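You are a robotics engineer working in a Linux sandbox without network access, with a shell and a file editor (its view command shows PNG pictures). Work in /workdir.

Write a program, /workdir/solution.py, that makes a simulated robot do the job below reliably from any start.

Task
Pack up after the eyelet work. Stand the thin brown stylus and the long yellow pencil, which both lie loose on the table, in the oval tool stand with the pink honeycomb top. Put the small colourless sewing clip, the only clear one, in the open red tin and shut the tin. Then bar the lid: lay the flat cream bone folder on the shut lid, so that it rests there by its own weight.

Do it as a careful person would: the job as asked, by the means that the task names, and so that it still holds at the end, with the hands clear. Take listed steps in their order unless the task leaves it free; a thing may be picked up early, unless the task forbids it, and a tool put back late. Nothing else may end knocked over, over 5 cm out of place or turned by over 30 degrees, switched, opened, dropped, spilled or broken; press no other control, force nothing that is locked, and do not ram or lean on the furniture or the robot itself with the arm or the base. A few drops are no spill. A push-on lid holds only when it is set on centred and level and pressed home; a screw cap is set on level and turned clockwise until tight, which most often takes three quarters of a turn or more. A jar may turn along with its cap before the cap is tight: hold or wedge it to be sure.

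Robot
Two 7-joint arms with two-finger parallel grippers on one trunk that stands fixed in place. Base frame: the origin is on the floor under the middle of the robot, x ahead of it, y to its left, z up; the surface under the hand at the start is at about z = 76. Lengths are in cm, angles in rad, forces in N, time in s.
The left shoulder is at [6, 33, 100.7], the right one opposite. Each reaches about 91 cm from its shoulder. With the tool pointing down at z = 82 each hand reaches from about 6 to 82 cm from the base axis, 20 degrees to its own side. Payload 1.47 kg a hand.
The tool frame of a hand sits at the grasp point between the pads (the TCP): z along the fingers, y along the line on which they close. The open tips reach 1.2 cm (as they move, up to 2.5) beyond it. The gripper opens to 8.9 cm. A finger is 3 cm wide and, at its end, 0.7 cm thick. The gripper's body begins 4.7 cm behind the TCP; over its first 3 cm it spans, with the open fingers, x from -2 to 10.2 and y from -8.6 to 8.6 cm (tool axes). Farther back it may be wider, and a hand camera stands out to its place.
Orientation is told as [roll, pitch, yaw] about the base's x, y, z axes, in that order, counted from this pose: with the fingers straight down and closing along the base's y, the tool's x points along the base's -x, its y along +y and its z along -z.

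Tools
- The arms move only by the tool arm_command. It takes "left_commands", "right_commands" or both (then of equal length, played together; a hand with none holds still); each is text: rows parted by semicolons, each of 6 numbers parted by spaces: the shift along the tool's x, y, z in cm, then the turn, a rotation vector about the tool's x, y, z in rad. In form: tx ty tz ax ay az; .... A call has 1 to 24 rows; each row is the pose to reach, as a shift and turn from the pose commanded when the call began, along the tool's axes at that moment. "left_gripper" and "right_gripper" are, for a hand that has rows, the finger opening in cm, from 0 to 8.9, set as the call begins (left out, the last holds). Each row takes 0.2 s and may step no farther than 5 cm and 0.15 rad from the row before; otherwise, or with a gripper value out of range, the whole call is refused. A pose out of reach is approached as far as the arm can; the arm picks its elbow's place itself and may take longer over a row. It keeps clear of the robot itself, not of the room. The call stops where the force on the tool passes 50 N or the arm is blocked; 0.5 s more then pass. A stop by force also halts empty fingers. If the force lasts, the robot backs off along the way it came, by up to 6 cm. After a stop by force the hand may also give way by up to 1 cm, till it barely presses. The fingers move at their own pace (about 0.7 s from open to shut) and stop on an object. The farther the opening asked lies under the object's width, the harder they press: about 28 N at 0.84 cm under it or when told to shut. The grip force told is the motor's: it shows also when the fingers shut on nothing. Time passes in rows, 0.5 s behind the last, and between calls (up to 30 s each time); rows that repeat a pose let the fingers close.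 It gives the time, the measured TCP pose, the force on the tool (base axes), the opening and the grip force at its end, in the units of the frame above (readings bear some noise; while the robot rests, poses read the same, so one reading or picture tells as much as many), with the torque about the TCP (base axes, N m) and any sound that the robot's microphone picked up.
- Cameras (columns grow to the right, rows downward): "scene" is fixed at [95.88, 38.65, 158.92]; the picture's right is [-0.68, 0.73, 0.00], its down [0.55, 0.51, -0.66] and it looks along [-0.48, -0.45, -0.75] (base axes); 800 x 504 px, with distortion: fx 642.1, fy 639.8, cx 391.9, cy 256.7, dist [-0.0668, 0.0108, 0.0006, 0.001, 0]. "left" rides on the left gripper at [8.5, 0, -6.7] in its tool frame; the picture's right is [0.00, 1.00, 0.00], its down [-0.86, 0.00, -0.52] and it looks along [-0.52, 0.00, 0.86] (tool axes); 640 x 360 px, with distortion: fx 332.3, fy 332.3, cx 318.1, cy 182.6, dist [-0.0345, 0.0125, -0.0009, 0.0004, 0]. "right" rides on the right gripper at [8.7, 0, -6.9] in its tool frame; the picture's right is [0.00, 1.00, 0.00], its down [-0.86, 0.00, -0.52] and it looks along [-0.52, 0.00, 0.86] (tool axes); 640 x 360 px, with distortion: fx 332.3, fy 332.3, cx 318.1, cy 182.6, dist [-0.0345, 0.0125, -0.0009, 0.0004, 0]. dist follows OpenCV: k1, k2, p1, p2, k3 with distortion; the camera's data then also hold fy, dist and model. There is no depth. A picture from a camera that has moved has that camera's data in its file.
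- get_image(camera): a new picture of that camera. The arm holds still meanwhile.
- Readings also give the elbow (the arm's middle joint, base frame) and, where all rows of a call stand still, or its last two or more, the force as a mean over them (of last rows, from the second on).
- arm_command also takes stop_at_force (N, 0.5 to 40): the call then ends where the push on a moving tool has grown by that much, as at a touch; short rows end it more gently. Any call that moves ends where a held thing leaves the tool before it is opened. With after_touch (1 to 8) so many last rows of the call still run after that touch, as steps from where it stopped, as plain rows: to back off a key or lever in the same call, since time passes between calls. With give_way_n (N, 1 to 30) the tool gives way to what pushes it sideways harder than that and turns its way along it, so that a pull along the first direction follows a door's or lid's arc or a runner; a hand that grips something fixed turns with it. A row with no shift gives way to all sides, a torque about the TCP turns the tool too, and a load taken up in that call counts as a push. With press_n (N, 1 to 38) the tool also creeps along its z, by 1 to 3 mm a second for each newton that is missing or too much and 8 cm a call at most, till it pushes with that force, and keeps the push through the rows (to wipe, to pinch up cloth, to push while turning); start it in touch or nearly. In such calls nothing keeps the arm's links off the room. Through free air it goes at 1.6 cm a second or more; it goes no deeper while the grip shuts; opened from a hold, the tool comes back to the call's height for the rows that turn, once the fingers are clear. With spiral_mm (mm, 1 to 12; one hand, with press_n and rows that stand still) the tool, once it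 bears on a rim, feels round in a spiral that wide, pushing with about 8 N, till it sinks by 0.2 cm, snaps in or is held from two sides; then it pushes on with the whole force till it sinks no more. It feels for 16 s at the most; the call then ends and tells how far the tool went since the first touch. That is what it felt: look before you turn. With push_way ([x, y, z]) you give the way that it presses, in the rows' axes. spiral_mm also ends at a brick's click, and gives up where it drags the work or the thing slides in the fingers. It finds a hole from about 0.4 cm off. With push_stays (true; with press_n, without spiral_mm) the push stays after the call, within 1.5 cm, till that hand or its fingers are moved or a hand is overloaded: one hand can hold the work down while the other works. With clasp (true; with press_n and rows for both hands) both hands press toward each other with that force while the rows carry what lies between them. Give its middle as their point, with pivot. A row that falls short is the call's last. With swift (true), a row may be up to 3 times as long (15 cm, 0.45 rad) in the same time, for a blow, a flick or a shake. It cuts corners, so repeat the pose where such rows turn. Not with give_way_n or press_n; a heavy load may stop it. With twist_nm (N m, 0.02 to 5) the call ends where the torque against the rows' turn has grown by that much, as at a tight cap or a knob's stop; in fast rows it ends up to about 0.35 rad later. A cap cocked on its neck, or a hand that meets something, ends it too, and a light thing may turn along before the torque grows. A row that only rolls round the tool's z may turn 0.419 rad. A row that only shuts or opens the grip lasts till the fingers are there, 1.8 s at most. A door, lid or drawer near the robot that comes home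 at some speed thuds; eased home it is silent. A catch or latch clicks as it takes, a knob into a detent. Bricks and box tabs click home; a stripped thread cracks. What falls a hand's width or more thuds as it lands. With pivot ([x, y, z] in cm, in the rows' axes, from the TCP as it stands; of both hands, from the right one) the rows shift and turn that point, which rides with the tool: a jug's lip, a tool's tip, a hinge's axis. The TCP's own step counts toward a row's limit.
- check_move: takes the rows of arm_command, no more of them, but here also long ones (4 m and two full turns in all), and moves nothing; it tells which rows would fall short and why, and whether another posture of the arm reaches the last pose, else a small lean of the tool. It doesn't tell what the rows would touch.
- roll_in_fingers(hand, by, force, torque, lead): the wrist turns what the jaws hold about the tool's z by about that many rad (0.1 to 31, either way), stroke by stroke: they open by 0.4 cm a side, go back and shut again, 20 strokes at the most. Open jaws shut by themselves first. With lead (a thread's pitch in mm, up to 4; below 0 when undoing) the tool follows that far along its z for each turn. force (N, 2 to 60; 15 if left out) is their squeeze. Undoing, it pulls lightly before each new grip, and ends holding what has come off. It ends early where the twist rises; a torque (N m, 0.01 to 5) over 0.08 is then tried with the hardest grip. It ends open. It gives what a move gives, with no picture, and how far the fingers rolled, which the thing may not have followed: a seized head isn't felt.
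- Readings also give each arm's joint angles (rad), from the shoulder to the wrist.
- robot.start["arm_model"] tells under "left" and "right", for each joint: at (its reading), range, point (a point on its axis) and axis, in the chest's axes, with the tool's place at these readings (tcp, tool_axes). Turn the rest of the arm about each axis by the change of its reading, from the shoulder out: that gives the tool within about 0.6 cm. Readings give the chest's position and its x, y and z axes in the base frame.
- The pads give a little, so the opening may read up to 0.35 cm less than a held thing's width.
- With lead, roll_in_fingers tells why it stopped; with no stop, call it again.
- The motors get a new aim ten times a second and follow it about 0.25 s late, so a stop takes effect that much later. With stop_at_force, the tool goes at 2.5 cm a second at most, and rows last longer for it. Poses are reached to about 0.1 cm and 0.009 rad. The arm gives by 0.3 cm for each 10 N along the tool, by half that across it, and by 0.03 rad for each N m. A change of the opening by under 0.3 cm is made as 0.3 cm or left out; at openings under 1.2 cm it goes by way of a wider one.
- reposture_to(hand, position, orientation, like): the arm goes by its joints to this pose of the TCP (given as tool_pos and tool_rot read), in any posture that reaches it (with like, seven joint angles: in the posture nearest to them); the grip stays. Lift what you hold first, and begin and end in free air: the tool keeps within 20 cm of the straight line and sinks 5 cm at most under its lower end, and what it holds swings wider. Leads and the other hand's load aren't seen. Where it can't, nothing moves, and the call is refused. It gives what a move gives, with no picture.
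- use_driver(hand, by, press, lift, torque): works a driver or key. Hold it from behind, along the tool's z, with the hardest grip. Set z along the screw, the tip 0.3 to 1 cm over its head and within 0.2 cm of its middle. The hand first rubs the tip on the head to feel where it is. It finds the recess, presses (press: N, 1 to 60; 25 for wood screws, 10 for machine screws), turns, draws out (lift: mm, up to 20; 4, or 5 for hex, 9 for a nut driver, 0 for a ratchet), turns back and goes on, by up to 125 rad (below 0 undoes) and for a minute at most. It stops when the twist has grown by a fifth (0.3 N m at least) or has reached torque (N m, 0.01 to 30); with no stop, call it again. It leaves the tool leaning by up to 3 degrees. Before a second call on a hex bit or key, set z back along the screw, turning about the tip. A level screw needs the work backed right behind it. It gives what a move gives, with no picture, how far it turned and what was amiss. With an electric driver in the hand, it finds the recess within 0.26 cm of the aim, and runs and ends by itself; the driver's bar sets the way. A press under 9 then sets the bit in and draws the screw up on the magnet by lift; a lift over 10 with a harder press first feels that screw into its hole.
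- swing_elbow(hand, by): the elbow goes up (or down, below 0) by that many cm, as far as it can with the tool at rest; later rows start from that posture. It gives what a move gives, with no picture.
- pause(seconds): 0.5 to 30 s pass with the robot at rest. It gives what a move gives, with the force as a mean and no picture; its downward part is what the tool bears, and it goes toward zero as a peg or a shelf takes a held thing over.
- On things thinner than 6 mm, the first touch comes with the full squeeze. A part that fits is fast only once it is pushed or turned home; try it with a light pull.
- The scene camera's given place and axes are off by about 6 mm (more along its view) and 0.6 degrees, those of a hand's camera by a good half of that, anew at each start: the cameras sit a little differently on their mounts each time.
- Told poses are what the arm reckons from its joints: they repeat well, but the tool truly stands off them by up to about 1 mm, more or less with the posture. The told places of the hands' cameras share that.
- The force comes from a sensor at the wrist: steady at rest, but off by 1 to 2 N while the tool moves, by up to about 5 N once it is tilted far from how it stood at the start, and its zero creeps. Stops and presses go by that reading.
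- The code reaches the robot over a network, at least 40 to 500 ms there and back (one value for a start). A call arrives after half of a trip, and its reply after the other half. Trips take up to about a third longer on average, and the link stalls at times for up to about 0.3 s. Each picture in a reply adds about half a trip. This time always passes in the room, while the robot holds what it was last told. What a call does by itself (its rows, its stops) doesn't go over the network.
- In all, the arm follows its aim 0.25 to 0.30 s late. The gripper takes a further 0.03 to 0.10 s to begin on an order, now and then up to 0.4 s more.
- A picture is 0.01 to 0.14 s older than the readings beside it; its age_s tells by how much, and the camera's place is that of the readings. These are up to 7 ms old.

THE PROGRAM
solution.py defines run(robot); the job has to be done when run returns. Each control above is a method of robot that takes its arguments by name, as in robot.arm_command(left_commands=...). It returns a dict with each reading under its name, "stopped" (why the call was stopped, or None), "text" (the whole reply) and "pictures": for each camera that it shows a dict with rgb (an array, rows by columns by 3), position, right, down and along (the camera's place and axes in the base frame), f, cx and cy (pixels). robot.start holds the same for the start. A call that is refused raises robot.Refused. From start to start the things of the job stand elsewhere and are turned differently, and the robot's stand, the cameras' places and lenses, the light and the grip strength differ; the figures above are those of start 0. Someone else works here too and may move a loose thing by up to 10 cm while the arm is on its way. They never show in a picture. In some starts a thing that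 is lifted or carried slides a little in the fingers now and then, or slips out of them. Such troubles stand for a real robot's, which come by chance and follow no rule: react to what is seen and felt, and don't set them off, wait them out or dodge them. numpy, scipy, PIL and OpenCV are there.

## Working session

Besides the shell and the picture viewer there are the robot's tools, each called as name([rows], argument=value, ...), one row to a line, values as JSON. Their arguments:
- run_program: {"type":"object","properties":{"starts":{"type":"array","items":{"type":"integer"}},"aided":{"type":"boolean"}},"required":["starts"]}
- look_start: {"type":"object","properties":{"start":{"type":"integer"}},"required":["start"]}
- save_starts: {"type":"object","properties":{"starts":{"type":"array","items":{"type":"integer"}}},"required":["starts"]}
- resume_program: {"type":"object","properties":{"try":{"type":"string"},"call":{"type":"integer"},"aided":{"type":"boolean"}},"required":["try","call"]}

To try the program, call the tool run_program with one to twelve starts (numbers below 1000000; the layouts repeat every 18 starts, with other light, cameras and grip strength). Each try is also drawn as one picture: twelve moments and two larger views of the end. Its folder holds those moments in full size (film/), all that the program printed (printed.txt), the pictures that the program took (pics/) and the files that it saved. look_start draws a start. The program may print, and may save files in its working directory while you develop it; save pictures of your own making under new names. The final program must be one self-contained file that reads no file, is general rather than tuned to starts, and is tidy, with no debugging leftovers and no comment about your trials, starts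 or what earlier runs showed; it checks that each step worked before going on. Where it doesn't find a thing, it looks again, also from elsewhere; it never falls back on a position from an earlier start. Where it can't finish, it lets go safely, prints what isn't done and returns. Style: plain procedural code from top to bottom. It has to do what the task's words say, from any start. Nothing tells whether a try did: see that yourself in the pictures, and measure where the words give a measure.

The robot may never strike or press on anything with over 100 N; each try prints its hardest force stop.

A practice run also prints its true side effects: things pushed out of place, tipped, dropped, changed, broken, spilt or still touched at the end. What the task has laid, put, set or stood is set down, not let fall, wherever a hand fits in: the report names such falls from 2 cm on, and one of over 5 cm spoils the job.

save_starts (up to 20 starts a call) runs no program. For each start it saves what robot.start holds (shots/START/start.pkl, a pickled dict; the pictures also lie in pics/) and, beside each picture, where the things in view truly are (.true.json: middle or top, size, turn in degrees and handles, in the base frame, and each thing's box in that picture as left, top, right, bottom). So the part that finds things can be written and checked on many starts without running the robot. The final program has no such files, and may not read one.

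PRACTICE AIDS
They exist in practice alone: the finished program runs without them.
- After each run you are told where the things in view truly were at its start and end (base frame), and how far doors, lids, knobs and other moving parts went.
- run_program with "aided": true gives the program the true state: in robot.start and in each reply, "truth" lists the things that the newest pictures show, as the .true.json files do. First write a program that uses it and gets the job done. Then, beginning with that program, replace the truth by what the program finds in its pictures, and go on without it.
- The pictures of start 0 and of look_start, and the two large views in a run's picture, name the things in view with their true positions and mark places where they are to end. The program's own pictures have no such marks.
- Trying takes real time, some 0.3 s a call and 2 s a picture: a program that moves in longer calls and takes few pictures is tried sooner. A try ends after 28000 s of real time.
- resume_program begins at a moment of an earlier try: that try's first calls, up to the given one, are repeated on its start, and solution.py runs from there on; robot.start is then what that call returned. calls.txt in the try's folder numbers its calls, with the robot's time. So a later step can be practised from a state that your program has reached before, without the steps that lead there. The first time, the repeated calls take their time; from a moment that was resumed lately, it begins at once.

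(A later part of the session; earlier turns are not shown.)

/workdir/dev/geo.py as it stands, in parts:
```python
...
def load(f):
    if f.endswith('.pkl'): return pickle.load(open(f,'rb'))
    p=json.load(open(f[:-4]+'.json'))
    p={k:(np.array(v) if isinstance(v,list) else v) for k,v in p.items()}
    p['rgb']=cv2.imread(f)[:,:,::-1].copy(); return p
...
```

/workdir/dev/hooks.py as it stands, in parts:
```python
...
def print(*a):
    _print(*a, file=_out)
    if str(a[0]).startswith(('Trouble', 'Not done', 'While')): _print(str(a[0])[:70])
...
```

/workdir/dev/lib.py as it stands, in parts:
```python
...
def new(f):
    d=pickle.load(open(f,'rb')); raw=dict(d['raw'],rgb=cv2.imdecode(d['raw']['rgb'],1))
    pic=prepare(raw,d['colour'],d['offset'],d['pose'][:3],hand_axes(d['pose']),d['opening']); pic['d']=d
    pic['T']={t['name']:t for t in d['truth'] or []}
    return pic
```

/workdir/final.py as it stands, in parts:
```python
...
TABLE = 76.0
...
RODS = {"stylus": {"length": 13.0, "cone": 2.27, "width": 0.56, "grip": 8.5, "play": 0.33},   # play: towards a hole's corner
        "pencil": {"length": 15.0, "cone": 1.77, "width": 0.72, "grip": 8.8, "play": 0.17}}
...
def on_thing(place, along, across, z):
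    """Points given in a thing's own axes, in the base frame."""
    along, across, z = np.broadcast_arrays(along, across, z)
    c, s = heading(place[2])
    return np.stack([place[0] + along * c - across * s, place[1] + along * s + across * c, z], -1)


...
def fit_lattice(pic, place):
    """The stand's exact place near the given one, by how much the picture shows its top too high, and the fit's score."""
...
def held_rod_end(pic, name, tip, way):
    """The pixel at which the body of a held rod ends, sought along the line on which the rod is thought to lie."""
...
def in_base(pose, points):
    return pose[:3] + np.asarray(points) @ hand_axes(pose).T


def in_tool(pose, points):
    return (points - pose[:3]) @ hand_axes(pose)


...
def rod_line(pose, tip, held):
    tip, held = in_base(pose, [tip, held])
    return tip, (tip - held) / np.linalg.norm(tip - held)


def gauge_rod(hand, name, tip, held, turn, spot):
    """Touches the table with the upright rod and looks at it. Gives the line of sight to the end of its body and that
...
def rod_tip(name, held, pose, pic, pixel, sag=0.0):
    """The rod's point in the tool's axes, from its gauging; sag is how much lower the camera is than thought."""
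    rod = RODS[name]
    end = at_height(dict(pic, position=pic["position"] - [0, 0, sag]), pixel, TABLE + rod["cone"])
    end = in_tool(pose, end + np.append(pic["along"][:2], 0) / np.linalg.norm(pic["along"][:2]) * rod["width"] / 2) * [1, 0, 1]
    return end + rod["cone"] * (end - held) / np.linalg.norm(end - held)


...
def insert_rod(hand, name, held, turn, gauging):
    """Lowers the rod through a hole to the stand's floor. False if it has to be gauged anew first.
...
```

```bash
cd /workdir; for s in 10 13 4; do grep "lay_folder/pinch" runs/015_start$s/log.txt | cut -c1-200 | sed -n 1,9p | tail -6; echo; done; for s in 105 109 100; do grep "lay_folder/pinch" runs/022_start$s/log.txt | cut -c1-200 | sed -n 1,9p | tail -6; echo; done; for r in runs/02[3-9]*; do echo $r; head -c 700 $r/printed.txt; echo; done
```

```text
   312.6 lay_folder/pinch/travel/move r 5 [ 78.74 -11.63  83.12   0.11   0.45   0.05] w 3.17 F [0.4, 0.2, -0.5]   
   314.5 lay_folder/pinch/lower/move r 1 [ 78.62 -11.75  80.13   0.1    0.45   0.04] w 3.17 F [0.6, 0.2, -0.4]   
   316.4 lay_folder/pinch/lower/move r 7 [ 78.71 -11.71  79.1    0.1    0.45   0.04] w 3.17 F [0.7, -0.3, 0.2] stopped in row  
   317.5 lay_folder/pinch/set_opening r 1 [ 78.71 -11.71  79.13   0.1    0.45   0.04] w 1.85 F [0.4, 0.5, 0.4]   
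   318.6 lay_folder/pinch/set_opening r 1 [ 78.7  -11.7   79.13   0.1    0.45   0.04] w 1.85 F [0.2, 0.1, 1.6]   
   320.1 lay_folder/pinch/move r 4 [ 78.65 -11.73  80.61   0.1    0.45   0.04] w 1.85 F [0.4, -0.1, -0.7]   ([83.6, -11.3, 78.0], -174.0, 0)

   294.3 lay_folder/pinch/lower/move r 1 [ 79.04 -26.57  80.07   0.12   0.3    0.04] w 3.15 F [0.2, -0.3, 0.2]   
   296.2 lay_folder/pinch/lower/move r 7 [ 79.   -26.62  78.94   0.12   0.3    0.03] w 3.15 F [0.1, 0.0, 0.4] stopped in row  
   297.3 lay_folder/pinch/set_opening r 1 [ 79.   -26.59  78.98   0.11   0.3    0.03] w 1.85 F [-0.1, 0.2, 0.9]   
   299.0 lay_folder/pinch/set_opening r 1 [ 79.11 -26.63  79.47   0.11   0.3    0.03] w 0.0 F [0.2, 0.0, 1.4] stopped in row  
   322.8 lay_folder/pinch/travel/move r 2 [ 75.81 -24.46  95.7    0.12   0.76   0.09] w 8.88 F [0.0, -0.2, -0.3]   
   325.2 lay_folder/pinch/travel/move r 8 [ 82.41 -23.92  95.49   0.49   0.39   0.22] w 3.12 F [0.1, -0.6, -0.3]   

   395.4 lay_folder/pinch/lower/move r 1 [69.37 -6.72 79.92  0.11  0.14  0.02] w 3.12 F [-0.1, -0.3, 0.2]   
   397.6 lay_folder/pinch/lower/move r 7 [69.39 -6.69 78.87  0.11  0.15  0.01] w 3.12 F [-0.5, -0.5, 0.5] stopped in row  
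   399.0 lay_folder/pinch/set_opening r 1 [69.39 -6.68 78.92  0.11  0.15  0.01] w 1.85 F [0.0, -0.4, 0.6]   
   401.0 lay_folder/pinch/set_opening r 1 [69.61 -6.6  79.52  0.11  0.16  0.02] w 0.75 F [-0.4, -0.3, 8.7]   
   403.4 lay_folder/pinch/set_opening r 1 [69.6  -6.58 79.63  0.11  0.16  0.02] w 3.08 F [-0.4, -0.4, 0.2]   
   426.1 lay_folder/pinch/travel/move r 1 [67.48 -8.48 94.05  0.37  0.65  0.25] w 8.88 F [-1.2, 0.1, 0.9]   

   320.9 lay_folder/pinch/lower/move r 1 [ 75.2  -26.44  79.88   0.1    0.15   0.02] w 3.12 F [0.1, -0.6, -0.2]   
   323.0 lay_folder/pinch/lower/move r 7 [ 75.24 -26.42  78.78   0.11   0.15   0.02] w 3.12 F [0.1, -0.6, 0.6] stopped in row  
   324.6 lay_folder/pinch/set_opening r 1 [ 75.24 -26.42  78.81   0.11   0.15   0.02] w 2.45 F [0.0, -0.4, 0.1]   
   326.3 lay_folder/pinch/set_opening r 1 [ 75.25 -26.42  78.82   0.11   0.15   0.02] w 2.09 F [0.4, 0.0, 1.9]  ['heard: thud, thud'] 
   327.4 lay_folder/pinch/set_opening r 1 [ 75.18 -26.51  78.84   0.11   0.15   0.02] w 1.85 F [0.2, -0.3, 0.7]   
   328.5 lay_folder/pinch/set_opening r 1 [ 75.21 -26.41  78.84   0.11   0.15   0.02] w 1.85 F [0.4, -0.9, 0.3]   

   331.5 lay_folder/pinch/lower/move r 1 [ 65.23 -11.44  79.89   0.11   0.15   0.02] w 3.15 F [0.6, 0.0, 0.1]   
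   333.4 lay_folder/pinch/lower/move r 7 [ 65.21 -11.37  78.98   0.11   0.15   0.02] w 3.15 F [0.6, 0.2, 0.5] stopped in row  
   334.6 lay_folder/pinch/set_opening r 1 [ 65.21 -11.38  79.01   0.11   0.15   0.02] w 2.48 F [0.6, -0.4, 0.8]   
   336.4 lay_folder/pinch/set_opening r 1 [ 65.19 -11.27  79.01   0.11   0.15   0.02] w 2.08 F [0.7, 1.0, 1.9]  ['heard: thud, thud'] 
   338.1 lay_folder/pinch/set_opening r 1 [ 65.17 -11.32  79.01   0.11   0.15   0.02] w 1.76 F [0.6, 0.1, 2.1]   
   339.5 lay_folder/pinch/set_opening r 1 [ 65.28 -11.1   79.57   0.11   0.15   0.02] w 0.84 F [-1.5, 0.7, 8.9]   

   350.9 lay_folder/pinch/lower/move r 2 [ 79.77 -11.53  80.14   0.1    0.45   0.05] w 3.16 F [-0.1, 0.5, -0.2]   
   353.1 lay_folder/pinch/lower/move r 7 [ 79.72 -11.59  79.     0.1    0.45   0.05] w 3.16 F [-0.2, 0.5, 0.3] stopped in row  
   354.4 lay_folder/pinch/set_opening r 1 [ 79.72 -11.6   79.03   0.1    0.45   0.05] w 2.48 F [0.2, -0.1, 0.5]   
   356.2 lay_folder/pinch/set_opening r 1 [ 79.71 -11.56  79.04   0.1    0.44   0.05] w 2.12 F [-0.1, 0.7, 0.5]   
   357.8 lay_folder/pinch/set_opening r 1 [ 79.71 -11.56  79.05   0.1    0.44   0.05] w 1.85 F [-0.1, 0.5, 0.4]   
   359.1 lay_folder/pinch/set_opening r 1 [ 79.73 -11.56  79.05   0.1    0.44   0.05] w 1.85 F [0.2, 0.2, 2.0]   

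runs/023_start105
start 323.0 [ 75.26 -26.43  78.81] 3.12 [0.1, -0.6, 0.6]  
[('pencil', [60.0, -20.9, 83.9], 158.0, 4), ('tool stand', [60.0, -18.0, 77.7], -90.0, 0), ('embossing stylus', [60.1, -15.4, 82.9], -177.0, 5), ('sewing clip', [56.7, -1.8, 76.7], -83.0, 14), ('eyelet tin', [55.0, 0.0, 76.5], -90.0, 0), ('tin lid', [55.0, 0.0, 77.2], None, None), ('bone folder', [78.6, -26.1, 76.5], -174.0, 0), ('pear card', [77.5, -31.8, 77.6], 23.0, 22), ('offcut card', [77.9, -37.1, 76.0], 19.0, 0), ('punch pliers', [86.3, -34.7, 77.5], 22.0, 2), ('offcut card', [87.7, -22.2, 76.4], 154.0, 0), ('offcut card', [87.9, -22.5, 76.4], 153.0, 0), ('luggage tag', [87.5, -32.7, 76.3], 178.0, 2), ('offcut card', [89.6, -2
runs/024_start105
start 323.0 [ 75.26 -26.43  78.81] 3.12 [0.1, -0.6, 0.6]  
1 None 323.9 [ 75.21 -26.4   78.88] 3.12 [0.2, -0.6, 0.1]  
1 2.45 325.0 [ 75.22 -26.4   78.89] 2.45 [0.1, -0.5, 0.1]  
1 2.12 326.5 [ 75.22 -26.39  78.89] 2.11 [0.1, -0.5, 0.0]  
1 2.45 327.9 [ 75.22 -26.39  78.89] 2.45 [0.1, -0.5, 0.1]  
1 3.15 329.1 [ 75.22 -26.39  78.89] 3.12 [0.0, -0.4, 0.0]  
1 None 330.2 [ 75.21 -26.49  80.83] 3.12 [0.5, -0.3, 0.2]  
2 None 331.3 [ 74.83 -21.52  80.88] 3.12 [0.4, -0.6, 0.1]  
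1 None 332.4 [ 74.69 -21.33  79.74] 3.12 [0.2, -0.8, 0.0]  
7 None 334.3 [ 74.74 -21.39  78.79] 3.12 [0.1, -0.5, 0.6]  
1 2.45 336.0 [ 74.74 -21.41  78.82] 2.4 [0.1, -0.7, 0.5]  
1 2.12 337.3 [ 74.73 -21.4   78.83] 2.11 [
runs/025_start105
0 off 0.05 z -0.10 -0.02 [0.0] 1.85 
1 off -0.09 z -0.12 -0.02 [0.2] 1.85 
2 off -0.18 z -0.11 -0.02 [4.6] 0.0 <1/0: offcut[0.0, 0.0, 0.4, 0.0, 2.0] offcut[0.0, 0.0, 0.4, 0.0, 2.0] offcut[0.0, 0.0, 0.3, 0.0, 4.0]> <1/3.1500000000000004: offcut[0.0, -0.1, -0.4, 0.0, -2.0] offcut[0.0, 0.0, -0.4, 0.0, -2.0] offcut[0.0, 0.0, -0.3, 0.0, -4.0]>
3 off -0.19 z -0.12 -0.02 [-0.2] 1.85 
4 off 0.13 z -0.12 -0.01 [0.3] 1.85 <1/3.1500000000000004: pear c[-0.1, 0.2, -0.1, -1.0, -1.0]>
5 off 0.17 z -0.14 -0.01 [6.9] 0.53 <1/3.1500000000000004: pear c[-0.2, -0.5, 0.1, -7.0, 2.0]>
6 off 0.04 z 0.09 0.29 [2.3] 0.0 <1/3.1500000000000004: pear c[0.0, 0.2, 0.0, 2.0, -1.0]>
7 off 0.09 z -0.12 -0.02 [0.4] 1.85 
8 
runs/026_start105
tilt 0 along 4.5 lift 0 (0,)
0 off 0.00 z -0.09 -0.09 [0.9, [76.5, 0.0]] 1.85 
1 off 0.10 z -0.10 -0.10 [1.0, [76.5, 0.0]] 1.85 
2 off -0.10 z -0.11 -0.11 [0.9, [76.5, 1.0]] 1.85 
3 off 0.20 z -0.04 -0.04 [-0.1, [76.5, 1.0]] 1.85 
4 off -0.20 z -0.11 -0.11 [0.8, [76.5, 0.0]] 1.85 
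5 off 0.20 z -0.06 -0.06 [0.4, [76.5, 0.0]] 1.85 
6 off -0.20 z -0.11 -0.11 [1.2, [76.5, 1.0]] 1.85 
7 off 0.30 z 0.00 0.00 [8.3, [76.8, 42.0]] 0.55 <1/0: pear c[-0.1, -0.2, 0.0, -3.0, 1.0]>
8 off -0.30 z -0.10 -0.10 [1.7, [76.5, 1.0]] 1.85 <1/0: pear c[-0.4, 0.5, -0.2, 4.0, -4.0] punch [-0.6, 0.5, 0.0, 4.0, 0.0] offcut[-0.5, -1.5, 0.1, 7.0, 3.0] offcut[-0.3, -1.3, 0.1, 9.0, 3.0] offcut[0.0, -1.5, 0.1, 16.0, 3.0] l
runs/027_start105
tilt 0.3 along 3.7 lift 0 (0,)
0 off 0.00 z -0.10 -0.10 [0.5, [76.5, 0.0]] 1.85 
1 off 0.10 z -0.10 -0.10 [0.7, [76.5, 0.0]] 1.85 
2 off -0.10 z -0.11 -0.11 [0.8, [76.5, 1.0]] 1.85 <1/3.1500000000000004: pear c[-0.1, 0.2, -0.1, -1.0, -1.0]>
3 off 0.20 z -0.11 -0.11 [0.1, [76.5, 0.0]] 1.85 
4 off -0.20 z -0.11 -0.11 [0.1, [76.5, 0.0]] 1.85 
5 off 0.15 z -0.06 -0.06 [0.3, [76.5, 1.0]] 1.85 
6 off -0.15 z -0.11 -0.11 [0.7, [76.5, 1.0]] 1.85 
7 off 0.30 z -0.04 -0.04 [0.4, [76.5, 0.0]] 1.85 
8 off -0.30 z -0.07 -0.07 [0.7, [76.5, 1.0]] 1.85 
real 144
tilt 0.15 along 3.7 lift 0 (0,)
0 off 0.00 z -0.11 -0.11 [0.9, [76.5, 1.0]] 1.85 
1 off 0.10 z -0.09 -0.09 [0.0, [76.5, 0.0]] 1.85 
2 off -0.10 z -
runs/028_start105
tilt 0.45 along 3.8 lift 0 (0,)
0 off 0.00 z -0.08 -0.08 [0.4, [76.5, 1.0]] 1.85 
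1 off 0.10 z -0.08 -0.08 [0.8, [76.5, 1.0]] 1.85 <1/0: pear c[-0.2, 0.4, 0.0, 0.0, 0.0] punch [0.0, -0.1, 0.3, 0.0, 1.0] offcut[0.0, -0.2, 0.1, 0.0, 1.0] offcut[0.0, -0.2, 0.1, 1.0, 1.0] luggag[0.0, -0.1, 0.3, 0.0, 0.0] luggag[0.0, -0.1, 0.3, 0.0, 2.0] luggag[0.0, -0.1, 0.3, 0.0, -1.0]> <1/2.85: offcut[-0.2, 0.0, 0.1, -1.0, 2.0] offcut[-0.1, -0.1, 0.2, 0.0, 3.0]>
2 off -0.10 z -0.01 -0.01 [0.5, [76.6, 2.0]] 1.85 <1/None: offcut[-0.2, 0.0, 0.1, 0.0, 2.0] luggag[0.0, 0.0, 0.2, 0.0, 1.0]> <1/2.85: pear c[-0.4, 0.3, -1.0, -6.0, -17.0]> <7/None: punch [-0.2, -0.1, 0.1, 1.0, 1.0] offcut[-0.2, 0.0, 0.0, -1.0, 1.0]> <1
runs/029_start105
above [ 74.69 -26.49  80.32] [0.1, -0.3, -0.1] [78.6, -26.1, 76.5, -174.0, 0.0] 
touch -0.18 [ 74.66 -26.56  79.54] [0.3, -0.3, 0.0] [78.6, -26.1, 76.5, -174.0, 0.0] 
drag [ 74.33 -26.58  79.52] [0.8, -0.3, 0.8] [78.6, -26.1, 76.5, -174.0, 0.0] 
drag [ 73.76 -26.6   79.54] [0.6, 0.0, 2.7] [78.0, -26.2, 76.5, -174.0, 0.0] 
drag [ 73.44 -26.7   79.53] [0.5, 0.0, 2.7] [77.7, -26.3, 76.5, -174.0, 0.0] <2/None: pear c[0.0, 0.2, -0.1, -1.0, -1.0]>
drag [ 73.16 -26.77  79.53] [1.1, -0.5, 2.9] [77.4, -26.3, 76.5, -174.0, 0.0] 
drag [ 72.66 -26.7   79.52] [1.8, -0.4, 3.8] [76.9, -26.3, 76.5, -174.0, 0.0] 
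drag [ 72.34 -26.77  79.5 ] [1.5, 0.2, 3.3] [76.6, -26.3, 76.5, -174.0, 0.0] 
up [ 72.17 -26.87 
```

```bash
cd /workdir; grep -n -E "plan|laying_place|Trouble|Done|While" runs/031_start122/log.txt | cut -c1-220 | head -30; echo; grep -n -E "plan|laying_place|Trouble|Done|While" runs/031_start125/log.txt | cut -c1-220 | head; echo; grep -n -E "lay_folder|plan|Trouble|Done|While" runs/031_start131/log.txt | cut -c1-230 | sed -n 22,60p
```

```text
39:     laying_place [33.97 -9.98  1.62]
40:     plan ('right', (0, 0, 0), array([33.97, -9.98,  1.62]))
98:Done: stand the stylus in the stand
113:     laying_place [ 39.96 -17.85   1.35]
114:     plan ('left', (-1.5, 3.141592653589793, 0), array([ 39.96, -17.85,   1.35]))
118:Trouble: the left arm fell short
121:Trouble: stopped in row 5 (right hand): the force on the tool passed its limit at 57 N (the readings are from after the stop) (hand on the other arm); the commanded pose is now the measured one
137:     laying_place [ 39.98 -17.83   1.35]
138:     plan ('left', (-1.5, 3.141592653589793, 0), array([ 39.98, -17.83,   1.35]))
143:Trouble: the left arm fell short
146:Trouble: stopped in row 5 (right hand): the force on the tool passed its limit at 58 N (the readings are from after the stop) (hand on the other arm); the commanded pose is now the measured one
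162:     laying_place [ 39.96 -17.83   1.35]
163:     plan ('left', (-1.5, 3.141592653589793, 0), array([ 39.96, -17.83,   1.35]))
168:Trouble: the left arm fell short
171:Trouble: stopped in row 5 (left hand): the force on the tool passed its limit at 58 N (the readings are from after the stop) (hand on the other arm); the commanded pose is now the measured one
187:     laying_place [ 39.98 -17.83   1.35]
188:     plan ('left', (-1.5, 3.141592653589793, 0), array([ 39.98, -17.83,   1.35]))
193:Trouble: the left arm fell short
196:Trouble: stopped in row 5 (right hand): the force on the tool passed its limit at 58 N (the readings are from after the stop) (hand on the other arm); the commanded pose is now the measured one
212:     laying_place [ 39.97 -17.83   1.35]
213:     plan ('left', (-1.5, 3.141592653589793, 0), array([ 39.97, -17.83,   1.35]))
218:Trouble: the left arm fell short
221:Trouble: stopped in row 5 (right hand): the force on the tool passed its limit at 59 N (the readings are from after the stop) (hand on the other arm); the commanded pose is now the measured one
237:     laying_place [ 40.   -17.82   1.35]
238:     plan ('left', (-1.5, 3.141592653589793, 0), array([ 40.  , -17.82,   1.35]))
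243:Trouble: the left arm fell short
246:Trouble: stopped in row 5 (right hand): the force on the tool passed its limit at 59 N (the readings are from after the stop) (hand on the other arm); the commanded pose is now the measured one

39:     laying_place [ 33.81 -10.03   1.62]
40:     plan ('right', (0, 0, 0), array([ 33.81, -10.03,   1.62]))
97:Done: stand the stylus in the stand
112:     laying_place [ 43.84 -35.99   0.85]
113:     plan ('right', (3, 0, 0), array([ 43.84, -35.99,   0.85]))
175:Done: stand the pencil in the stand
190:     plan ('left', (0, 3.141592653589793, 0.3), array([43.2 , -1.83,  2.09]))
219:Done: put the clip in the tin
241:Done: shut the tin
254:     plan ('right', (np.float32(3.6), 3.141592653589793, 0.15), array([ 64.3 , -26.48,   3.24]))

253:  PIC p25_lay_folder-free_folder-find-look offset [-0.15  0.13 -0.49] real 554
256:     plan ('right', (np.float64(3.0), 3.141592653589793, 0.15), array([54.87, 19.88,  3.91]))
257:   322.5 lay_folder/pinch/travel/move r 2 [68.11 -9.07 98.24  0.37  0.66  0.26] w 8.88 F [-0.3, 0.6, -0.8]   
258:   325.0 lay_folder/pinch/travel/move r 8 [71.79 -6.81 98.2   0.11  0.14  0.02] w 3.17 F [-0.2, 0.2, -0.4]   
259:   331.7 lay_folder/pinch/travel/move r 6 [71.91 -6.93 82.9   0.11  0.15  0.01] w 3.17 F [0.1, 0.2, -0.3]   
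260:   333.5 lay_folder/pinch/lower/move r 1 [71.78 -6.8  79.93  0.12  0.16  0.02] w 3.17 F [-0.1, 0.1, -0.4]   
261:   335.4 lay_folder/pinch/lower/move r 7 [71.82 -6.88 78.86  0.11  0.15  0.02] w 3.17 F [-0.3, -0.1, -0.3] stopped in row  
263:   336.4 lay_folder/pinch/set_opening r 1 [71.83 -6.87 78.9   0.11  0.15  0.02] w 1.84 F [-0.1, 0.0, 0.5]   
264:   337.9 lay_folder/pinch/move r 4 [71.81 -6.81 80.37  0.11  0.15  0.02] w 1.84 F [-0.2, 0.4, -0.5]   ([74.8, -6.4, 77.9], -174.0, 1)
265:   339.4 lay_folder/follow/travel/move r 4 [71.76 -6.84 85.52  0.11  0.15  0.02] w 1.84 F [-0.1, 0.4, -0.8]   ([74.7, -6.5, 83.1], -174.0, 1)
266:   341.7 lay_folder/follow/travel/move r 16 [69.55  7.25 85.46  0.38  0.13  0.05] w 1.84 F [0.0, 0.1, -0.7]  ['right hand out of reach, approached as far as the arm can: row 7 (row 7: the arm is stretched; short by 1.4 cm and 
267:Trouble: the right arm fell short
283:   361.9 lay_folder/free_folder/find/look/travel/move r 3 [50.68 15.48 98.24  0.82  0.46  0.5 ] w 8.88 F [-0.4, 0.6, -0.4]   
284:   364.5 lay_folder/free_folder/find/look/travel/move r 10 [68.23 -8.92 98.25  0.37  0.66  0.26] w 8.88 F [-0.5, 0.8, -0.4]   
285:   366.9 lay_folder/free_folder/find/look/travel/move r 2 [68.18 -9.02 93.93  0.37  0.67  0.25] w 8.88 F [-0.2, 0.8, -0.7]   
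286:  PIC p27_lay_folder-free_folder-find-look offset [-0.15  0.13 -0.49] real 633
289:     plan ('right', (np.float64(3.0), 3.141592653589793, 0.15), array([54.86, 19.77,  3.93]))
290:   369.4 lay_folder/pinch/travel/move r 2 [68.16 -9.05 98.12  0.37  0.67  0.25] w 8.88 F [-0.4, 0.7, -0.9]   
291:   371.6 lay_folder/pinch/travel/move r 8 [71.87 -6.75 98.37  0.11  0.15  0.02] w 3.17 F [-0.5, 0.7, -0.3]   
292:   378.4 lay_folder/pinch/travel/move r 6 [71.86 -6.98 82.83  0.11  0.14  0.01] w 3.17 F [-0.6, 0.2, -0.4]   
293:   380.2 lay_folder/pinch/lower/move r 1 [71.83 -6.93 79.92  0.11  0.15  0.02] w 3.17 F [-0.3, 0.5, -0.2]   
294:   382.1 lay_folder/pinch/lower/move r 7 [71.88 -6.81 78.85  0.11  0.15  0.02] w 3.17 F [-0.5, 0.1, 0.3] stopped in row  
296:   383.3 lay_folder/pinch/set_opening r 1 [71.88 -6.79 78.9   0.12  0.15  0.02] w 1.84 F [-0.3, 0.7, 0.7]   
297:   384.7 lay_folder/pinch/move r 4 [71.85 -6.86 80.33  0.12  0.15  0.02] w 1.84 F [-0.3, 0.4, -0.7]   ([74.8, -6.6, 77.9], -174.0, 0)
298:   386.3 lay_folder/follow/travel/move r 4 [71.87 -6.86 85.48  0.12  0.15  0.02] w 1.84 F [-0.3, 0.3, -0.7]   ([74.8, -6.5, 83.0], -174.0, 0)
299:   388.4 lay_folder/follow/travel/move r 16 [69.55  7.47 85.51  0.38  0.13  0.06] w 1.84 F [-0.4, 0.5, -0.9]  ['right hand out of reach, approached as far as the arm can: row 7 (row 7: the arm is stretched; short by 1.2 cm and
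300:Trouble: the right arm fell short
315:   408.0 lay_folder/free_folder/find/look/travel/move r 3 [50.76 15.36 98.18  0.83  0.46  0.51] w 8.88 F [-0.6, 0.5, -0.4]   
316:   410.6 lay_folder/free_folder/find/look/travel/move r 10 [68.23 -9.   98.31  0.37  0.66  0.26] w 8.88 F [0.0, 0.6, -0.8]   
317:   413.0 lay_folder/free_folder/find/look/travel/move r 2 [68.22 -9.01 93.83  0.37  0.66  0.25] w 8.88 F [-0.3, 0.6, -0.7]   
318:  PIC p29_lay_folder-free_folder-find-look offset [-0.15  0.13 -0.49] real 705
321:     plan ('right', (np.float64(3.0), 3.141592653589793, 0.15), array([54.85, 19.82,  3.93]))
322:   415.7 lay_folder/pinch/travel/move r 2 [68.2  -9.   98.23  0.37  0.66  0.26] w 8.88 F [-0.3, 0.5, -0.5]   
323:   418.0 lay_folder/pinch/travel/move r 8 [71.92 -6.79 98.18  0.11  0.15  0.02] w 3.17 F [-0.4, 0.2, -0.6]   
324:   424.8 lay_folder/pinch/travel/move r 6 [71.83 -6.88 82.94  0.1   0.15  0.02] w 3.17 F [-0.3, 0.3, -0.5]   
325:   426.6 lay_folder/pinch/lower/move r 2 [71.88 -6.88 79.93  0.11  0.15  0.02] w 3.17 F [-0.1, 0.2, -0.6]   
326:   428.4 lay_folder/pinch/lower/move r 7 [71.92 -6.86 78.85  0.11  0.15  0.02] w 3.17 F [-0.2, 0.2, -0.4] stopped in row  
328:   429.9 lay_folder/pinch/set_opening r 1 [71.92 -6.86 78.9   0.11  0.15  0.02] w 1.84 F [-0.2, 0.0, -0.1]   
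329:   431.3 lay_folder/pinch/move r 4 [71.92 -6.84 80.37  0.11  0.15  0.02] w 1.84 F [-0.3, 0.2, -0.8]   ([74.9, -6.5, 77.9], -174.0, 0)
```

```bash
cd /workdir; for s in 123 127 120; do echo == $s; awk '/stand_rod\/pinch\/set_opening/{f=1} f{print} /Done: stand the stylus/{exit}' runs/031_start$s/log.txt | grep -v "travel/move" | cut -c1-210 | head -34; done
```

```text
== 123
    90.2 stand_rod/pinch/set_opening r 1 [ 43.55 -14.78  78.78   1.44   0.11   0.78] w 0.56 F [0.1, 0.2, 0.1]   
    92.0 stand_rod/pinch/move r 4 [ 43.52 -14.79  80.23   1.44   0.11   0.78] w 0.56 F [0.1, 0.2, -0.1]   ([43.9, -12.0, 77.8], -8.0, 90)
   103.3 stand_rod/raise_rod/gauge_rod/lower/move r 1 [ 43.59 -14.63  86.2   -1.71   0.12   0.78] w 0.56 F [-0.3, 0.7, 0.1]   ([44.0, -12.1, 83.5], 180.0, 1)
   105.8 stand_rod/raise_rod/gauge_rod/lower/move r 15 [ 43.59 -14.61  85.15  -1.71   0.12   0.78] w 0.56 F [0.0, 0.0, 0.5] stopped in row  ([44.0, -12.1, 82.5], 180.0, 0)
     lower -0.03
  PIC p07_stand_rod-raise_rod-gauge_rod offset [ 0.24 -0.54 -0.5 ] real 185
     held_rod_end (array([329.01, 128.38]), ([44.0, -12.1, 82.5], 180.0, 0))
     rod_tip (array([ 4.96, -0.  ,  7.99]), array([ 43.96, -12.46,  76.  ]))
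     rod_tip (array([ 4.96, -0.  ,  7.99]), array([ 43.96, -12.46,  76.  ]))
     rod_tip (array([ 4.96, -0.  ,  7.99]), array([ 43.96, -12.46,  76.  ]))
  PIC p08_stand_rod-insert_rod offset [ 0.24 -0.54 -0.5 ] real 197
     held_rod_end (array([328.81, 128.64]), ([59.7, -15.4, 86.9], -180.0, 0))
     fit_lattice (array([ 59.92, -18.28,   1.58]), -0.27, 0.91)
     fit_lattice (array([ 59.97, -17.94,   1.57]), 0.03, 0.96)
     rod_tip (array([4.34, 0.  , 8.61]), array([ 44.08, -11.59,  76.  ]))
   114.9 stand_rod/insert_rod/move r 2 [ 59.83 -17.86  89.48  -1.71   0.05   0.68] w 0.56 F [0.1, 0.3, 0.1]   ([60.0, -15.6, 86.6], -179.0, 6)
   119.5 stand_rod/insert_rod/move r 20 [ 59.86 -17.61  85.74  -1.71   0.05   0.68] w 0.56 F [0.3, 0.7, 0.6] stopped in row  ([60.0, -15.3, 82.9], -179.0, 7)
  MOVED embossing stylus [60.0, -15.3, 82.9] -179.0 -> [60.8, -14.4, 82.2] -178.0 29
   120.9 stand_rod/let_go/set_opening r 1 [ 59.84 -17.69  85.75  -1.71   0.05   0.68] w 1.88 F [0.0, 0.5, 0.4]   
   123.1 stand_rod/move r 5 [ 59.01 -23.62  87.75  -1.71   0.05   0.68] w 1.88 F [0.1, 0.5, -0.1]   
  PIC p09_rod_stands offset [ 0.18 -0.56 -0.52] real 221
     fit_lattice (array([ 59.96, -18.08,   1.58]), -0.46, 0.85)
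  PIC p10_rod_stands offset [ 0.18 -0.5  -0.52] real 234
     fit_lattice (array([ 59.95, -18.05,   1.58]), -0.4, 0.85)
     standing_rod ('stylus', (array([[ 59.94, -15.65,  79.4 ],
       [ 62.66, -11.89,  87.77]]), np.float32(0.9969608)), ([60.9, -14.4, 82.2], -178.0, 29))
Done: stand the stylus in the stand
== 127
    96.3 stand_rod/pinch/set_opening r 1 [36.68  0.49 78.87  1.8  -0.18  0.77] w 0.55 F [-0.1, -0.3, 0.2]   
    97.7 stand_rod/pinch/move r 4 [36.72  0.5  80.39  1.8  -0.18  0.77] w 0.55 F [-0.5, 0.0, 0.2]   ([36.0, 3.1, 77.8], 14.0, 90)
   107.7 stand_rod/raise_rod/gauge_rod/lower/move r 1 [36.66  0.57 86.07 -1.34 -0.18  0.76] w 0.55 F [-0.1, -0.3, 0.2]   ([36.1, 3.0, 83.3], -157.0, 0)
   109.4 stand_rod/raise_rod/gauge_rod/lower/move r 14 [36.67  0.56 85.23 -1.34 -0.18  0.76] w 0.55 F [-0.1, -0.2, 0.5] stopped in row  ([36.1, 3.0, 82.5], -157.0, 0)
     lower 0.03
  PIC p07_stand_rod-raise_rod-gauge_rod offset [0.02 0.16 0.13] real 192
     held_rod_end (array([315.11, 128.51]), ([36.1, 3.0, 82.5], -157.0, 0))
     rod_tip (array([4.9 , 0.  , 8.15]), array([36.15,  2.79, 76.  ]))
     rod_tip (array([4.9 , 0.  , 8.15]), array([36.15,  2.79, 76.  ]))
     rod_tip (array([4.9 , 0.  , 8.15]), array([36.15,  2.79, 76.  ]))
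  PIC p08_stand_rod-insert_rod offset [0.02 0.16 0.13] real 204
     held_rod_end (array([314.84, 128.43]), ([49.7, -0.5, 86.9], -157.0, 0))
     fit_lattice (array([50.05, -3.18,  1.57]), -0.19, 0.91)
     fit_lattice (array([49.99, -2.96,  1.56]), 0.04, 0.97)
     rod_tip (array([4.47, 0.  , 8.58]), array([36.01,  3.39, 76.  ]))
   115.5 stand_rod/insert_rod/move r 1 [49.85 -2.86 89.42 -1.35 -0.12  0.68] w 0.55 F [-0.1, -0.3, 0.4]   ([49.4, -0.6, 86.5], -158.0, 6)
   119.6 stand_rod/insert_rod/move r 20 [49.76 -2.74 85.8  -1.34 -0.12  0.68] w 0.55 F [0.0, 0.1, 0.7] stopped in row  ([49.3, -0.5, 82.9], -157.0, 6)
  MOVED embossing stylus [49.3, -0.5, 82.9] -157.0 -> [48.9, 0.6, 82.3] -162.0 26
   120.6 stand_rod/let_go/set_opening r 1 [49.76 -2.74 85.79 -1.34 -0.12  0.68] w 1.89 F [-0.5, -0.2, 0.1]   
   122.3 stand_rod/move r 5 [51.05 -8.61 87.85 -1.34 -0.12  0.68] w 1.89 F [-0.5, -0.2, 0.2]   
  PIC p09_rod_stands offset [-0.09  0.15  0.15] real 229
     fit_lattice (array([50.1 , -2.89,  1.57]), -0.32, 0.85)
  PIC p10_rod_stands offset [-0.11  0.16  0.14] real 236
     fit_lattice (array([49.99, -2.91,  1.57]), -0.36, 0.85)
     standing_rod ('stylus', (array([[49.6 , -0.5 , 79.4 ],
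       [47.85,  3.22, 88.17]]), np.float32(0.99529195)), ([48.9, 0.6, 82.3], -162.0, 26))
Done: stand the stylus in the stand
== 120
    84.4 stand_rod/pinch/set_opening r 1 [ 48.29 -16.65  78.84   1.35   0.17   0.77] w 0.56 F [-0.5, -0.2, 1.5]   
    85.9 stand_rod/pinch/move r 4 [ 48.28 -16.68  80.33   1.35   0.17   0.77] w 0.56 F [-0.6, -0.2, 1.4]   ([48.9, -14.0, 77.8], -13.0, 90)
    96.0 stand_rod/raise_rod/gauge_rod/lower/move r 1 [ 48.3  -16.49  86.24  -1.79   0.17   0.77] w 0.56 F [-0.5, 0.0, 1.5]   ([48.9, -14.0, 83.5], 177.0, 0)
    98.0 stand_rod/raise_rod/gauge_rod/lower/move r 15 [ 48.33 -16.48  85.18  -1.79   0.17   0.77] w 0.56 F [-0.5, -0.3, 1.8] stopped in row  ([48.9, -14.0, 82.5], 177.0, 1)
     lower -0.06
  PIC p07_stand_rod-raise_rod-gauge_rod offset [ 0.16  0.06 -0.05] real 181
     held_rod_end (array([316.4 , 130.54]), ([48.9, -14.0, 82.5], 177.0, 1))
     rod_tip (array([4.94, 0.  , 8.04]), array([ 48.83, -14.33,  76.  ]))
     rod_tip (array([4.94, 0.  , 8.04]), array([ 48.83, -14.33,  76.  ]))
     rod_tip (array([4.94, 0.  , 8.04]), array([ 48.83, -14.33,  76.  ]))
  PIC p08_stand_rod-insert_rod offset [ 0.16  0.06 -0.05] real 191
     held_rod_end (array([315.74, 130.82]), ([64.7, -15.3, 86.9], 177.0, 1))
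     fit_lattice (array([ 65.  , -18.16,   1.57]), -0.12, 0.93)
     fit_lattice (array([ 65.05, -18.02,   1.57]), 0.03, 0.98)
     rod_tip (array([4.67, 0.  , 8.31]), array([ 48.91, -13.96,  76.  ]))
   104.8 stand_rod/insert_rod/move r 1 [ 64.61 -17.91  89.34  -1.79   0.12   0.72] w 0.56 F [-0.3, 0.0, 1.3]   ([65.0, -15.5, 86.5], 177.0, 4)
   109.0 stand_rod/insert_rod/move r 20 [ 64.71 -17.83  85.68  -1.79   0.12   0.72] w 0.56 F [-0.1, -0.1, 2.0] stopped in row  ([65.1, -15.4, 82.9], 177.0, 4)
   110.1 stand_rod/let_go/set_opening r 1 [ 64.71 -17.83  85.68  -1.8    0.13   0.72] w 1.89 F [-0.3, -0.1, 1.7]   
   111.8 stand_rod/move r 5 [ 63.37 -23.71  87.66  -1.8    0.13   0.72] w 1.89 F [-0.5, 0.0, 1.5]   
  PIC p09_rod_stands offset [ 0.09  0.03 -0.01] real 214
     fit_lattice (array([ 65.06, -18.04,   1.57]), -0.29, 0.91)
  PIC p10_rod_stands offset [ 0.11 -0.03 -0.08] real 221
     fit_lattice (array([ 65.02, -17.88,   1.57]), -0.18, 0.92)
     standing_rod ('stylus', (array([[ 64.61, -15.48,  79.4 ],
       [ 65.84, -14.99,  89.28]]), np.float32(0.89042825)), ([65.2, -15.4, 82.9], 178.0, 5))
Done: stand the stylus in the stand
```

```bash
cd /workdir; cat > dev/t32.py <<'E'
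import pickle,glob
D=pickle.load(open(glob.glob('runs/031_start123/p07*')[0],'rb'))
for t in D['truth']:
    if 'stylus' in t['name']: print(t)
print(D['load'])
E
python dev/t32.py; cat dev/lib.py; cat dev/t22.py | head -50
```

```text
{'name': 'embossing stylus', 'centre': [44.0, -12.1, 82.5], 'size': [0.6, 0.6, 13.0], 'yaw': 180.0, 'tilt': 0, 'foot_top_z': [76.0, 89.0]}
{'name': 'stylus', 'place': array([ 43.94076396, -12.10988765,   1.43594395]), 'pose': array([ 43.55      , -14.78      ,  78.78      ,   1.43576   ,
         0.10777262,   0.7816068 ]), 'points': array([[-4.69567169,  0.        , -0.69500931],
       [-3.86301558,  0.        ,  0.14366654],
       [-3.03035947,  0.        ,  0.9823424 ],
       [-2.19770336,  0.        ,  1.82101826],
       [-1.36504726,  0.        ,  2.65969411],
       [-0.53239115,  0.        ,  3.49836997],
       [ 0.30026496,  0.        ,  4.33704582],
       [ 1.13292107,  0.        ,  5.17572168],
       [ 1.96557718,  0.        ,  6.01439753],
       [ 2.79823329,  0.        ,  6.85307339],
       [ 3.63088939,  0.        ,  7.69174924],
       [ 4.4635455 ,  0.        ,  8.5304251 ]])}
import sys; sys.path.insert(0,'dev')
from geo import load, rect
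import json,pickle,time,glob
exec(''.join(open('src/'+f).read() for f in('a_head.py','b_vision.py','c_motion.py','d_steps.py')))
np.set_printoptions(precision=2,suppress=True,linewidth=170)
R0=np.diag([-1.,1,-1])
def shot(p,h,last=None):
    l=last or p['last']; return p,np.array(l[h+'_tool_pos']),Rotation.from_euler('xyz',l[h+'_tool_rot']).as_matrix()@R0,l[h+'_width']
def old(n,h,run='005_start0'):
    st=pickle.load(open('shots/0/start.pkl','rb'))
    p,tcp,ax,w=shot(load(f'runs/{run}/{n}.pkl'),h); job.now=p['last']
    return prepare(p,np.median(log_colours(st['pictures'][h]['rgb']).reshape(-1,3),0),{'right':np.array([0.5,-0.118,-0.59]),'left':np.array([0.716,-0.088,-0.92])}[h],tcp,ax,w)
def new(f):
    d=pickle.load(open(f,'rb')); raw=dict(d['raw'],rgb=cv2.imdecode(d['raw']['rgb'],1))
    pic=prepare(raw,d['colour'],d['offset'],d['pose'][:3],hand_axes(d['pose']),d['opening']); pic['d']=d
    pic['T']={t['name']:t for t in d['truth'] or []}
    return pic
exec(open('dev/lib.py').read())
def litter(pic, folder, along, across):
    return ramp(sample(pic["light"], project(pic, on_thing(folder, along, across, TABLE + 0.3))), 0.3, 0.5).mean()
for f in sorted(glob.glob('runs/0[12][52]_start*/p*lay_folder-find-look.pkl')):
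    pic=new(f); T=pic['T'].get('bone folder')
    if not T: continue
    p=recognise(pic,'folder',np.array(T['centre']),11)
    if p is None: print(f,None); continue
    if abs(wrap(p[2]-np.radians(T['yaw'])))>1.5: p[2]+=np.pi
    a,b=grid(0.5,1.0,0.1); a2,b2=grid(2,1.2,0.1)
    print(f[5:22],p,np.subtract(T['centre'][:2],p[:2]),[round(float(litter(pic,p,w*(8.3+a),b)),2) for w in(-1,1)],[round(float(litter(pic,p,w*(9.8+a2),b2)),2) for w in(-1,1)])
```

```bash
cd /workdir; cat > dev/t32.py <<'E'
exec(open('dev/lib.py').read())
for f in sorted(glob.glob('runs/0[123][512]_start*/p*gauge_rod.pkl')):
    pic=new(f); d=pic['d']; name=d['load']['name']; T=pic['T'].get({'stylus':'embossing stylus'}.get(name,name))
    L=d['load']; length,width,grip=(RODS[name][k] for k in('length','width','grip'))
    tip,held=in_tool(L['pose'],on_thing(L['place'],[length/2,length/2-grip],0,TABLE+width/2))*[1,0,1]
    pose=d['pose']; point,way=rod_line(pose,tip,held)
    px=held_rod_end(pic,name,np.append(point[:2],TABLE),way)
    if px is None or T is None: print(f,None); continue
    ahead=np.append(pose[4:],0)/np.linalg.norm(pose[4:])
    n=int(f.split('/p')[-1][:2]); g=glob.glob(f.rsplit('/',1)[0]+'/p%02d*insert_rod.pkl'%(n+1)); sag=np.nan
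    if g:
        p2=new(g[0]); sag=fit_lattice(p2,p2['d']['places']['stand'])[1]
    h=in_base(pose,held)
    def lean(t): return np.degrees(np.arcsin(rod_line(pose,t,held)[1]@ahead))
    t0=rod_tip(name,held,pose,pic,px); t1=rod_tip(name,held,pose,pic,px,sag) if g else t0*np.nan
    print('%-14s %-6s dz %5.2f prior %5.1f nosag %5.1f sag %5.1f (%5.2f) true %2d  c-held %5.2f'%(f[5:17],name,point[2]-TABLE,lean(tip),lean(t0),lean(t1),sag,T['tilt'],(np.array(T['centre'])-h)@ahead))
E
python dev/t32.py
```

```text
015_start10/   stylus dz  0.01 prior  -0.2 nosag  -4.9 sag   1.0 (-0.26) true  1  c-held -0.08
015_start10/   pencil dz  0.03 prior   0.4 nosag  -0.2 sag   1.8 (-0.11) true  0  c-held -0.06
015_start11/   stylus dz -0.06 prior   0.2 nosag  -1.4 sag   1.6 (-0.14) true  1  c-held -0.08
015_start11/   pencil dz -0.08 prior  -0.7 nosag  -1.5 sag   0.5 (-0.13) true  1  c-held -0.06
015_start13/   stylus dz -0.08 prior  -0.0 nosag  -2.5 sag   1.1 (-0.17) true  1  c-held  0.04
015_start13/   pencil dz -0.08 prior  -0.6 nosag  -1.2 sag   0.9 (-0.13) true  1  c-held  0.03
015_start15/   stylus dz  0.03 prior  -0.2 nosag   0.1 sag   2.1 (-0.09) true  1  c-held -0.06
015_start15/   pencil dz -0.12 prior  -0.2 nosag  -0.1 sag   2.0 (-0.12) true  1  c-held  0.06
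015_start16/   stylus dz  0.03 prior   0.2 nosag  -2.7 sag   1.9 (-0.22) true  0  c-held -0.01
015_start16/   pencil dz  0.08 prior   0.3 nosag   0.6 sag   1.3 (-0.04) true  1  c-held  0.04
015_start17/   stylus dz  0.09 prior   0.0 nosag  -2.2 sag   1.5 (-0.17) true  0  c-held  0.06
015_start17/   pencil dz  0.08 prior  -0.4 nosag  -1.2 sag  -0.4 (-0.05) true  1  c-held -0.00
015_start18/   stylus dz -0.02 prior  -0.8 nosag  -3.5 sag  -0.6 (-0.14) true  1  c-held  0.00
015_start18/   pencil dz -0.06 prior  -0.2 nosag  -1.7 sag  -0.3 (-0.09) true  0  c-held  0.01
015_start21/   stylus dz  0.11 prior   0.2 nosag  -0.8 sag   1.1 (-0.10) true  1  c-held -0.08
015_start21/   pencil dz  0.02 prior  -0.4 nosag  -0.2 sag  -0.0 (-0.01) true  1  c-held -0.03
015_start23/   stylus dz  0.06 prior  -0.4 nosag  -3.4 sag  -0.6 (-0.13) true  1  c-held -0.11
015_start23/   pencil dz  0.13 prior   0.5 nosag   0.2 sag   0.1 ( 0.00) true  1  c-held -0.05
015_start23/   pencil dz  0.11 prior   0.1 nosag   0.1 sag   0.2 (-0.01) true  1  c-held -0.15
015_start4/p   stylus dz -0.02 prior   0.1 nosag  -3.8 sag   1.9 (-0.25) true  0  c-held -0.03
015_start4/p   pencil dz  0.06 prior  -0.1 nosag  -1.3 sag   1.2 (-0.14) true  1  c-held  0.02
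015_start7/p   stylus dz -0.13 prior   0.4 nosag  -0.2 sag   2.1 (-0.11) true  0  c-held -0.03
015_start7/p   pencil dz -0.28 prior   0.6 nosag  -1.9 sag   2.1 (-0.24) true  1  c-held  0.02
015_start8/p   stylus dz  0.02 prior  -0.2 nosag  -2.4 sag   0.2 (-0.13) true  1  c-held -0.08
015_start8/p   pencil dz  0.04 prior   0.1 nosag  -0.5 sag   0.1 (-0.04) true  1  c-held -0.02
022_start100   stylus dz  0.06 prior  -0.4 nosag  -1.8 sag   1.6 (-0.17) true  0  c-held  0.03
022_start100   pencil dz -0.04 prior   0.5 nosag  -0.1 sag   2.9 (-0.18) true  1  c-held  0.01
022_start101   stylus dz  0.03 prior  -0.1 nosag  -1.5 sag  -0.0 (-0.07) true  1  c-held -0.07
022_start101   pencil dz  0.19 prior   0.0 nosag   0.7 sag  -0.0 ( 0.05) true  1  c-held -0.10
022_start102   stylus dz  0.02 prior  -0.3 nosag  -1.4 sag  -0.0 (-0.06) true  1  c-held -0.11
022_start102   pencil dz -0.09 prior  -0.1 nosag   0.9 sag  -0.5 ( 0.09) true  0  c-held -0.09
022_start103   stylus dz  0.11 prior   0.4 nosag   1.7 sag   0.2 ( 0.08) true  1  c-held -0.06
022_start103   pencil dz  0.04 prior  -0.5 nosag  -0.7 sag  -2.1 ( 0.09) true  1  c-held -0.06
022_start104   stylus dz -0.01 prior  -0.2 nosag  -2.3 sag   1.0 (-0.15) true  0  c-held -0.10
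022_start104   pencil dz -0.07 prior  -0.4 nosag   0.2 sag   0.4 (-0.01) true  1  c-held -0.11
022_start105   stylus dz -0.03 prior  -0.0 nosag  -2.2 sag   0.6 (-0.13) true  0  c-held  0.04
022_start105   pencil dz -0.09 prior  -1.0 nosag  -1.7 sag  -1.0 (-0.04) true  1  c-held  0.00
022_start106   stylus dz  0.12 prior   0.2 nosag  -1.8 sag   0.3 (-0.10) true  0  c-held  0.03
022_start106   pencil dz  0.10 prior   0.5 nosag   0.3 sag  -0.2 ( 0.03) true  0  c-held  0.00
022_start107   stylus dz -0.00 prior   0.2 nosag  -1.1 sag   1.2 (-0.11) true  1  c-held -0.04
022_start107   pencil dz -0.12 prior  -0.3 nosag  -0.6 sag   1.3 (-0.12) true  1  c-held  0.11
022_start108   stylus dz  0.06 prior  -0.4 nosag  -1.8 sag   0.8 (-0.13) true  0  c-held -0.04
022_start108   pencil dz -0.06 prior   0.2 nosag  -0.7 sag  -0.2 (-0.03) true  0  c-held -0.03
022_start109   stylus dz  0.08 prior   0.5 nosag   1.3 sag   0.5 ( 0.04) true  1  c-held -0.15
022_start109   pencil dz  0.18 prior   0.8 nosag   1.3 sag  -0.0 ( 0.08) true  1  c-held -0.22
022_start111   stylus dz -0.01 prior   0.1 nosag  -2.7 sag   3.4 (-0.30) true  0  c-held  0.05
022_start111   pencil dz -0.08 prior   0.5 nosag  -1.4 sag   1.9 (-0.20) true  1  c-held  0.05
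022_start113   stylus dz  0.09 prior   0.3 nosag  -2.6 sag   0.3 (-0.14) true  1  c-held -0.05
022_start113   pencil dz  0.12 prior   0.2 nosag  -0.1 sag   0.3 (-0.02) true  0  c-held -0.07
031_start120   stylus dz -0.06 prior   0.3 nosag  -2.4 sag   0.2 (-0.12) true  1  c-held -0.02
031_start120   pencil dz -0.07 prior   0.2 nosag   0.8 sag   2.2 (-0.08) true  0  c-held  0.13
031_start121   stylus dz -0.04 prior   0.1 nosag   0.9 sag   3.0 (-0.10) true  0  c-held  0.03
031_start121   pencil dz -0.20 prior  -0.2 nosag  -0.3 sag   1.5 (-0.10) true  1  c-held -0.01
031_start122   stylus dz -0.02 prior  -0.4 nosag  -0.6 sag   0.4 (-0.05) true  0  c-held  0.01
031_start123   stylus dz -0.03 prior   0.4 nosag  -2.2 sag   3.7 (-0.27) true  0  c-held  0.04
031_start123   pencil dz -0.05 prior  -1.0 nosag  -2.3 sag   0.8 (-0.19) true  1  c-held  0.01
031_start124   stylus dz -0.23 prior  -0.2 nosag  -3.4 sag   0.6 (-0.18) true  0  c-held  0.23
031_start124   pencil dz -0.15 prior  -0.0 nosag   0.2 sag   1.5 (-0.07) true  0  c-held  0.29
031_start125   stylus dz  0.06 prior  -0.3 nosag   1.0 sag  -0.0 ( 0.05) true  0  c-held -0.04
031_start125   pencil dz -0.06 prior   0.4 nosag  -0.0 sag  -0.3 ( 0.02) true  0  c-held -0.02
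031_start126   stylus dz  0.11 prior  -0.2 nosag  -1.2 sag   0.6 (-0.08) true  1  c-held -0.03
031_start126   pencil dz  0.10 prior  -0.4 nosag   1.1 sag   0.5 ( 0.04) true  0  c-held  0.09
031_start127   stylus dz  0.02 prior   0.1 nosag  -2.0 sag   2.1 (-0.19) true  0  c-held -0.09
031_start127   pencil dz  0.03 prior   0.1 nosag   0.1 sag   0.3 (-0.01) true  0  c-held -0.08
031_start127   pencil dz  0.03 prior   0.2 nosag   0.5 sag   0.7 (-0.01) true  0  c-held -0.05
031_start128   stylus dz  0.03 prior   0.9 nosag   2.1 sag   1.0 ( 0.05) true  1  c-held -0.02
031_start128   pencil dz -0.14 prior  -0.0 nosag   0.5 sag  -0.1 ( 0.04) true  1  c-held -0.02
031_start131   stylus dz  0.01 prior  -0.1 nosag  -1.1 sag   1.8 (-0.14) true  0  c-held -0.04
031_start131   pencil dz -0.01 prior  -0.5 nosag  -1.3 sag  -0.7 (-0.04) true  1  c-held -0.02
031_start136   stylus dz  0.17 prior   0.3 nosag  -1.3 sag  -0.4 (-0.04) true  1  c-held -0.17
031_start136   pencil dz  0.19 prior   0.1 nosag  -0.7 sag  -0.8 ( 0.01) true  0  c-held -0.17
031_start137   stylus dz -0.04 prior  -0.4 nosag   0.9 sag  -0.6 ( 0.08) true  0  c-held -0.13
031_start137   pencil dz -0.09 prior  -0.1 nosag   0.9 sag   0.3 ( 0.04) true  2  c-held -0.06
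```

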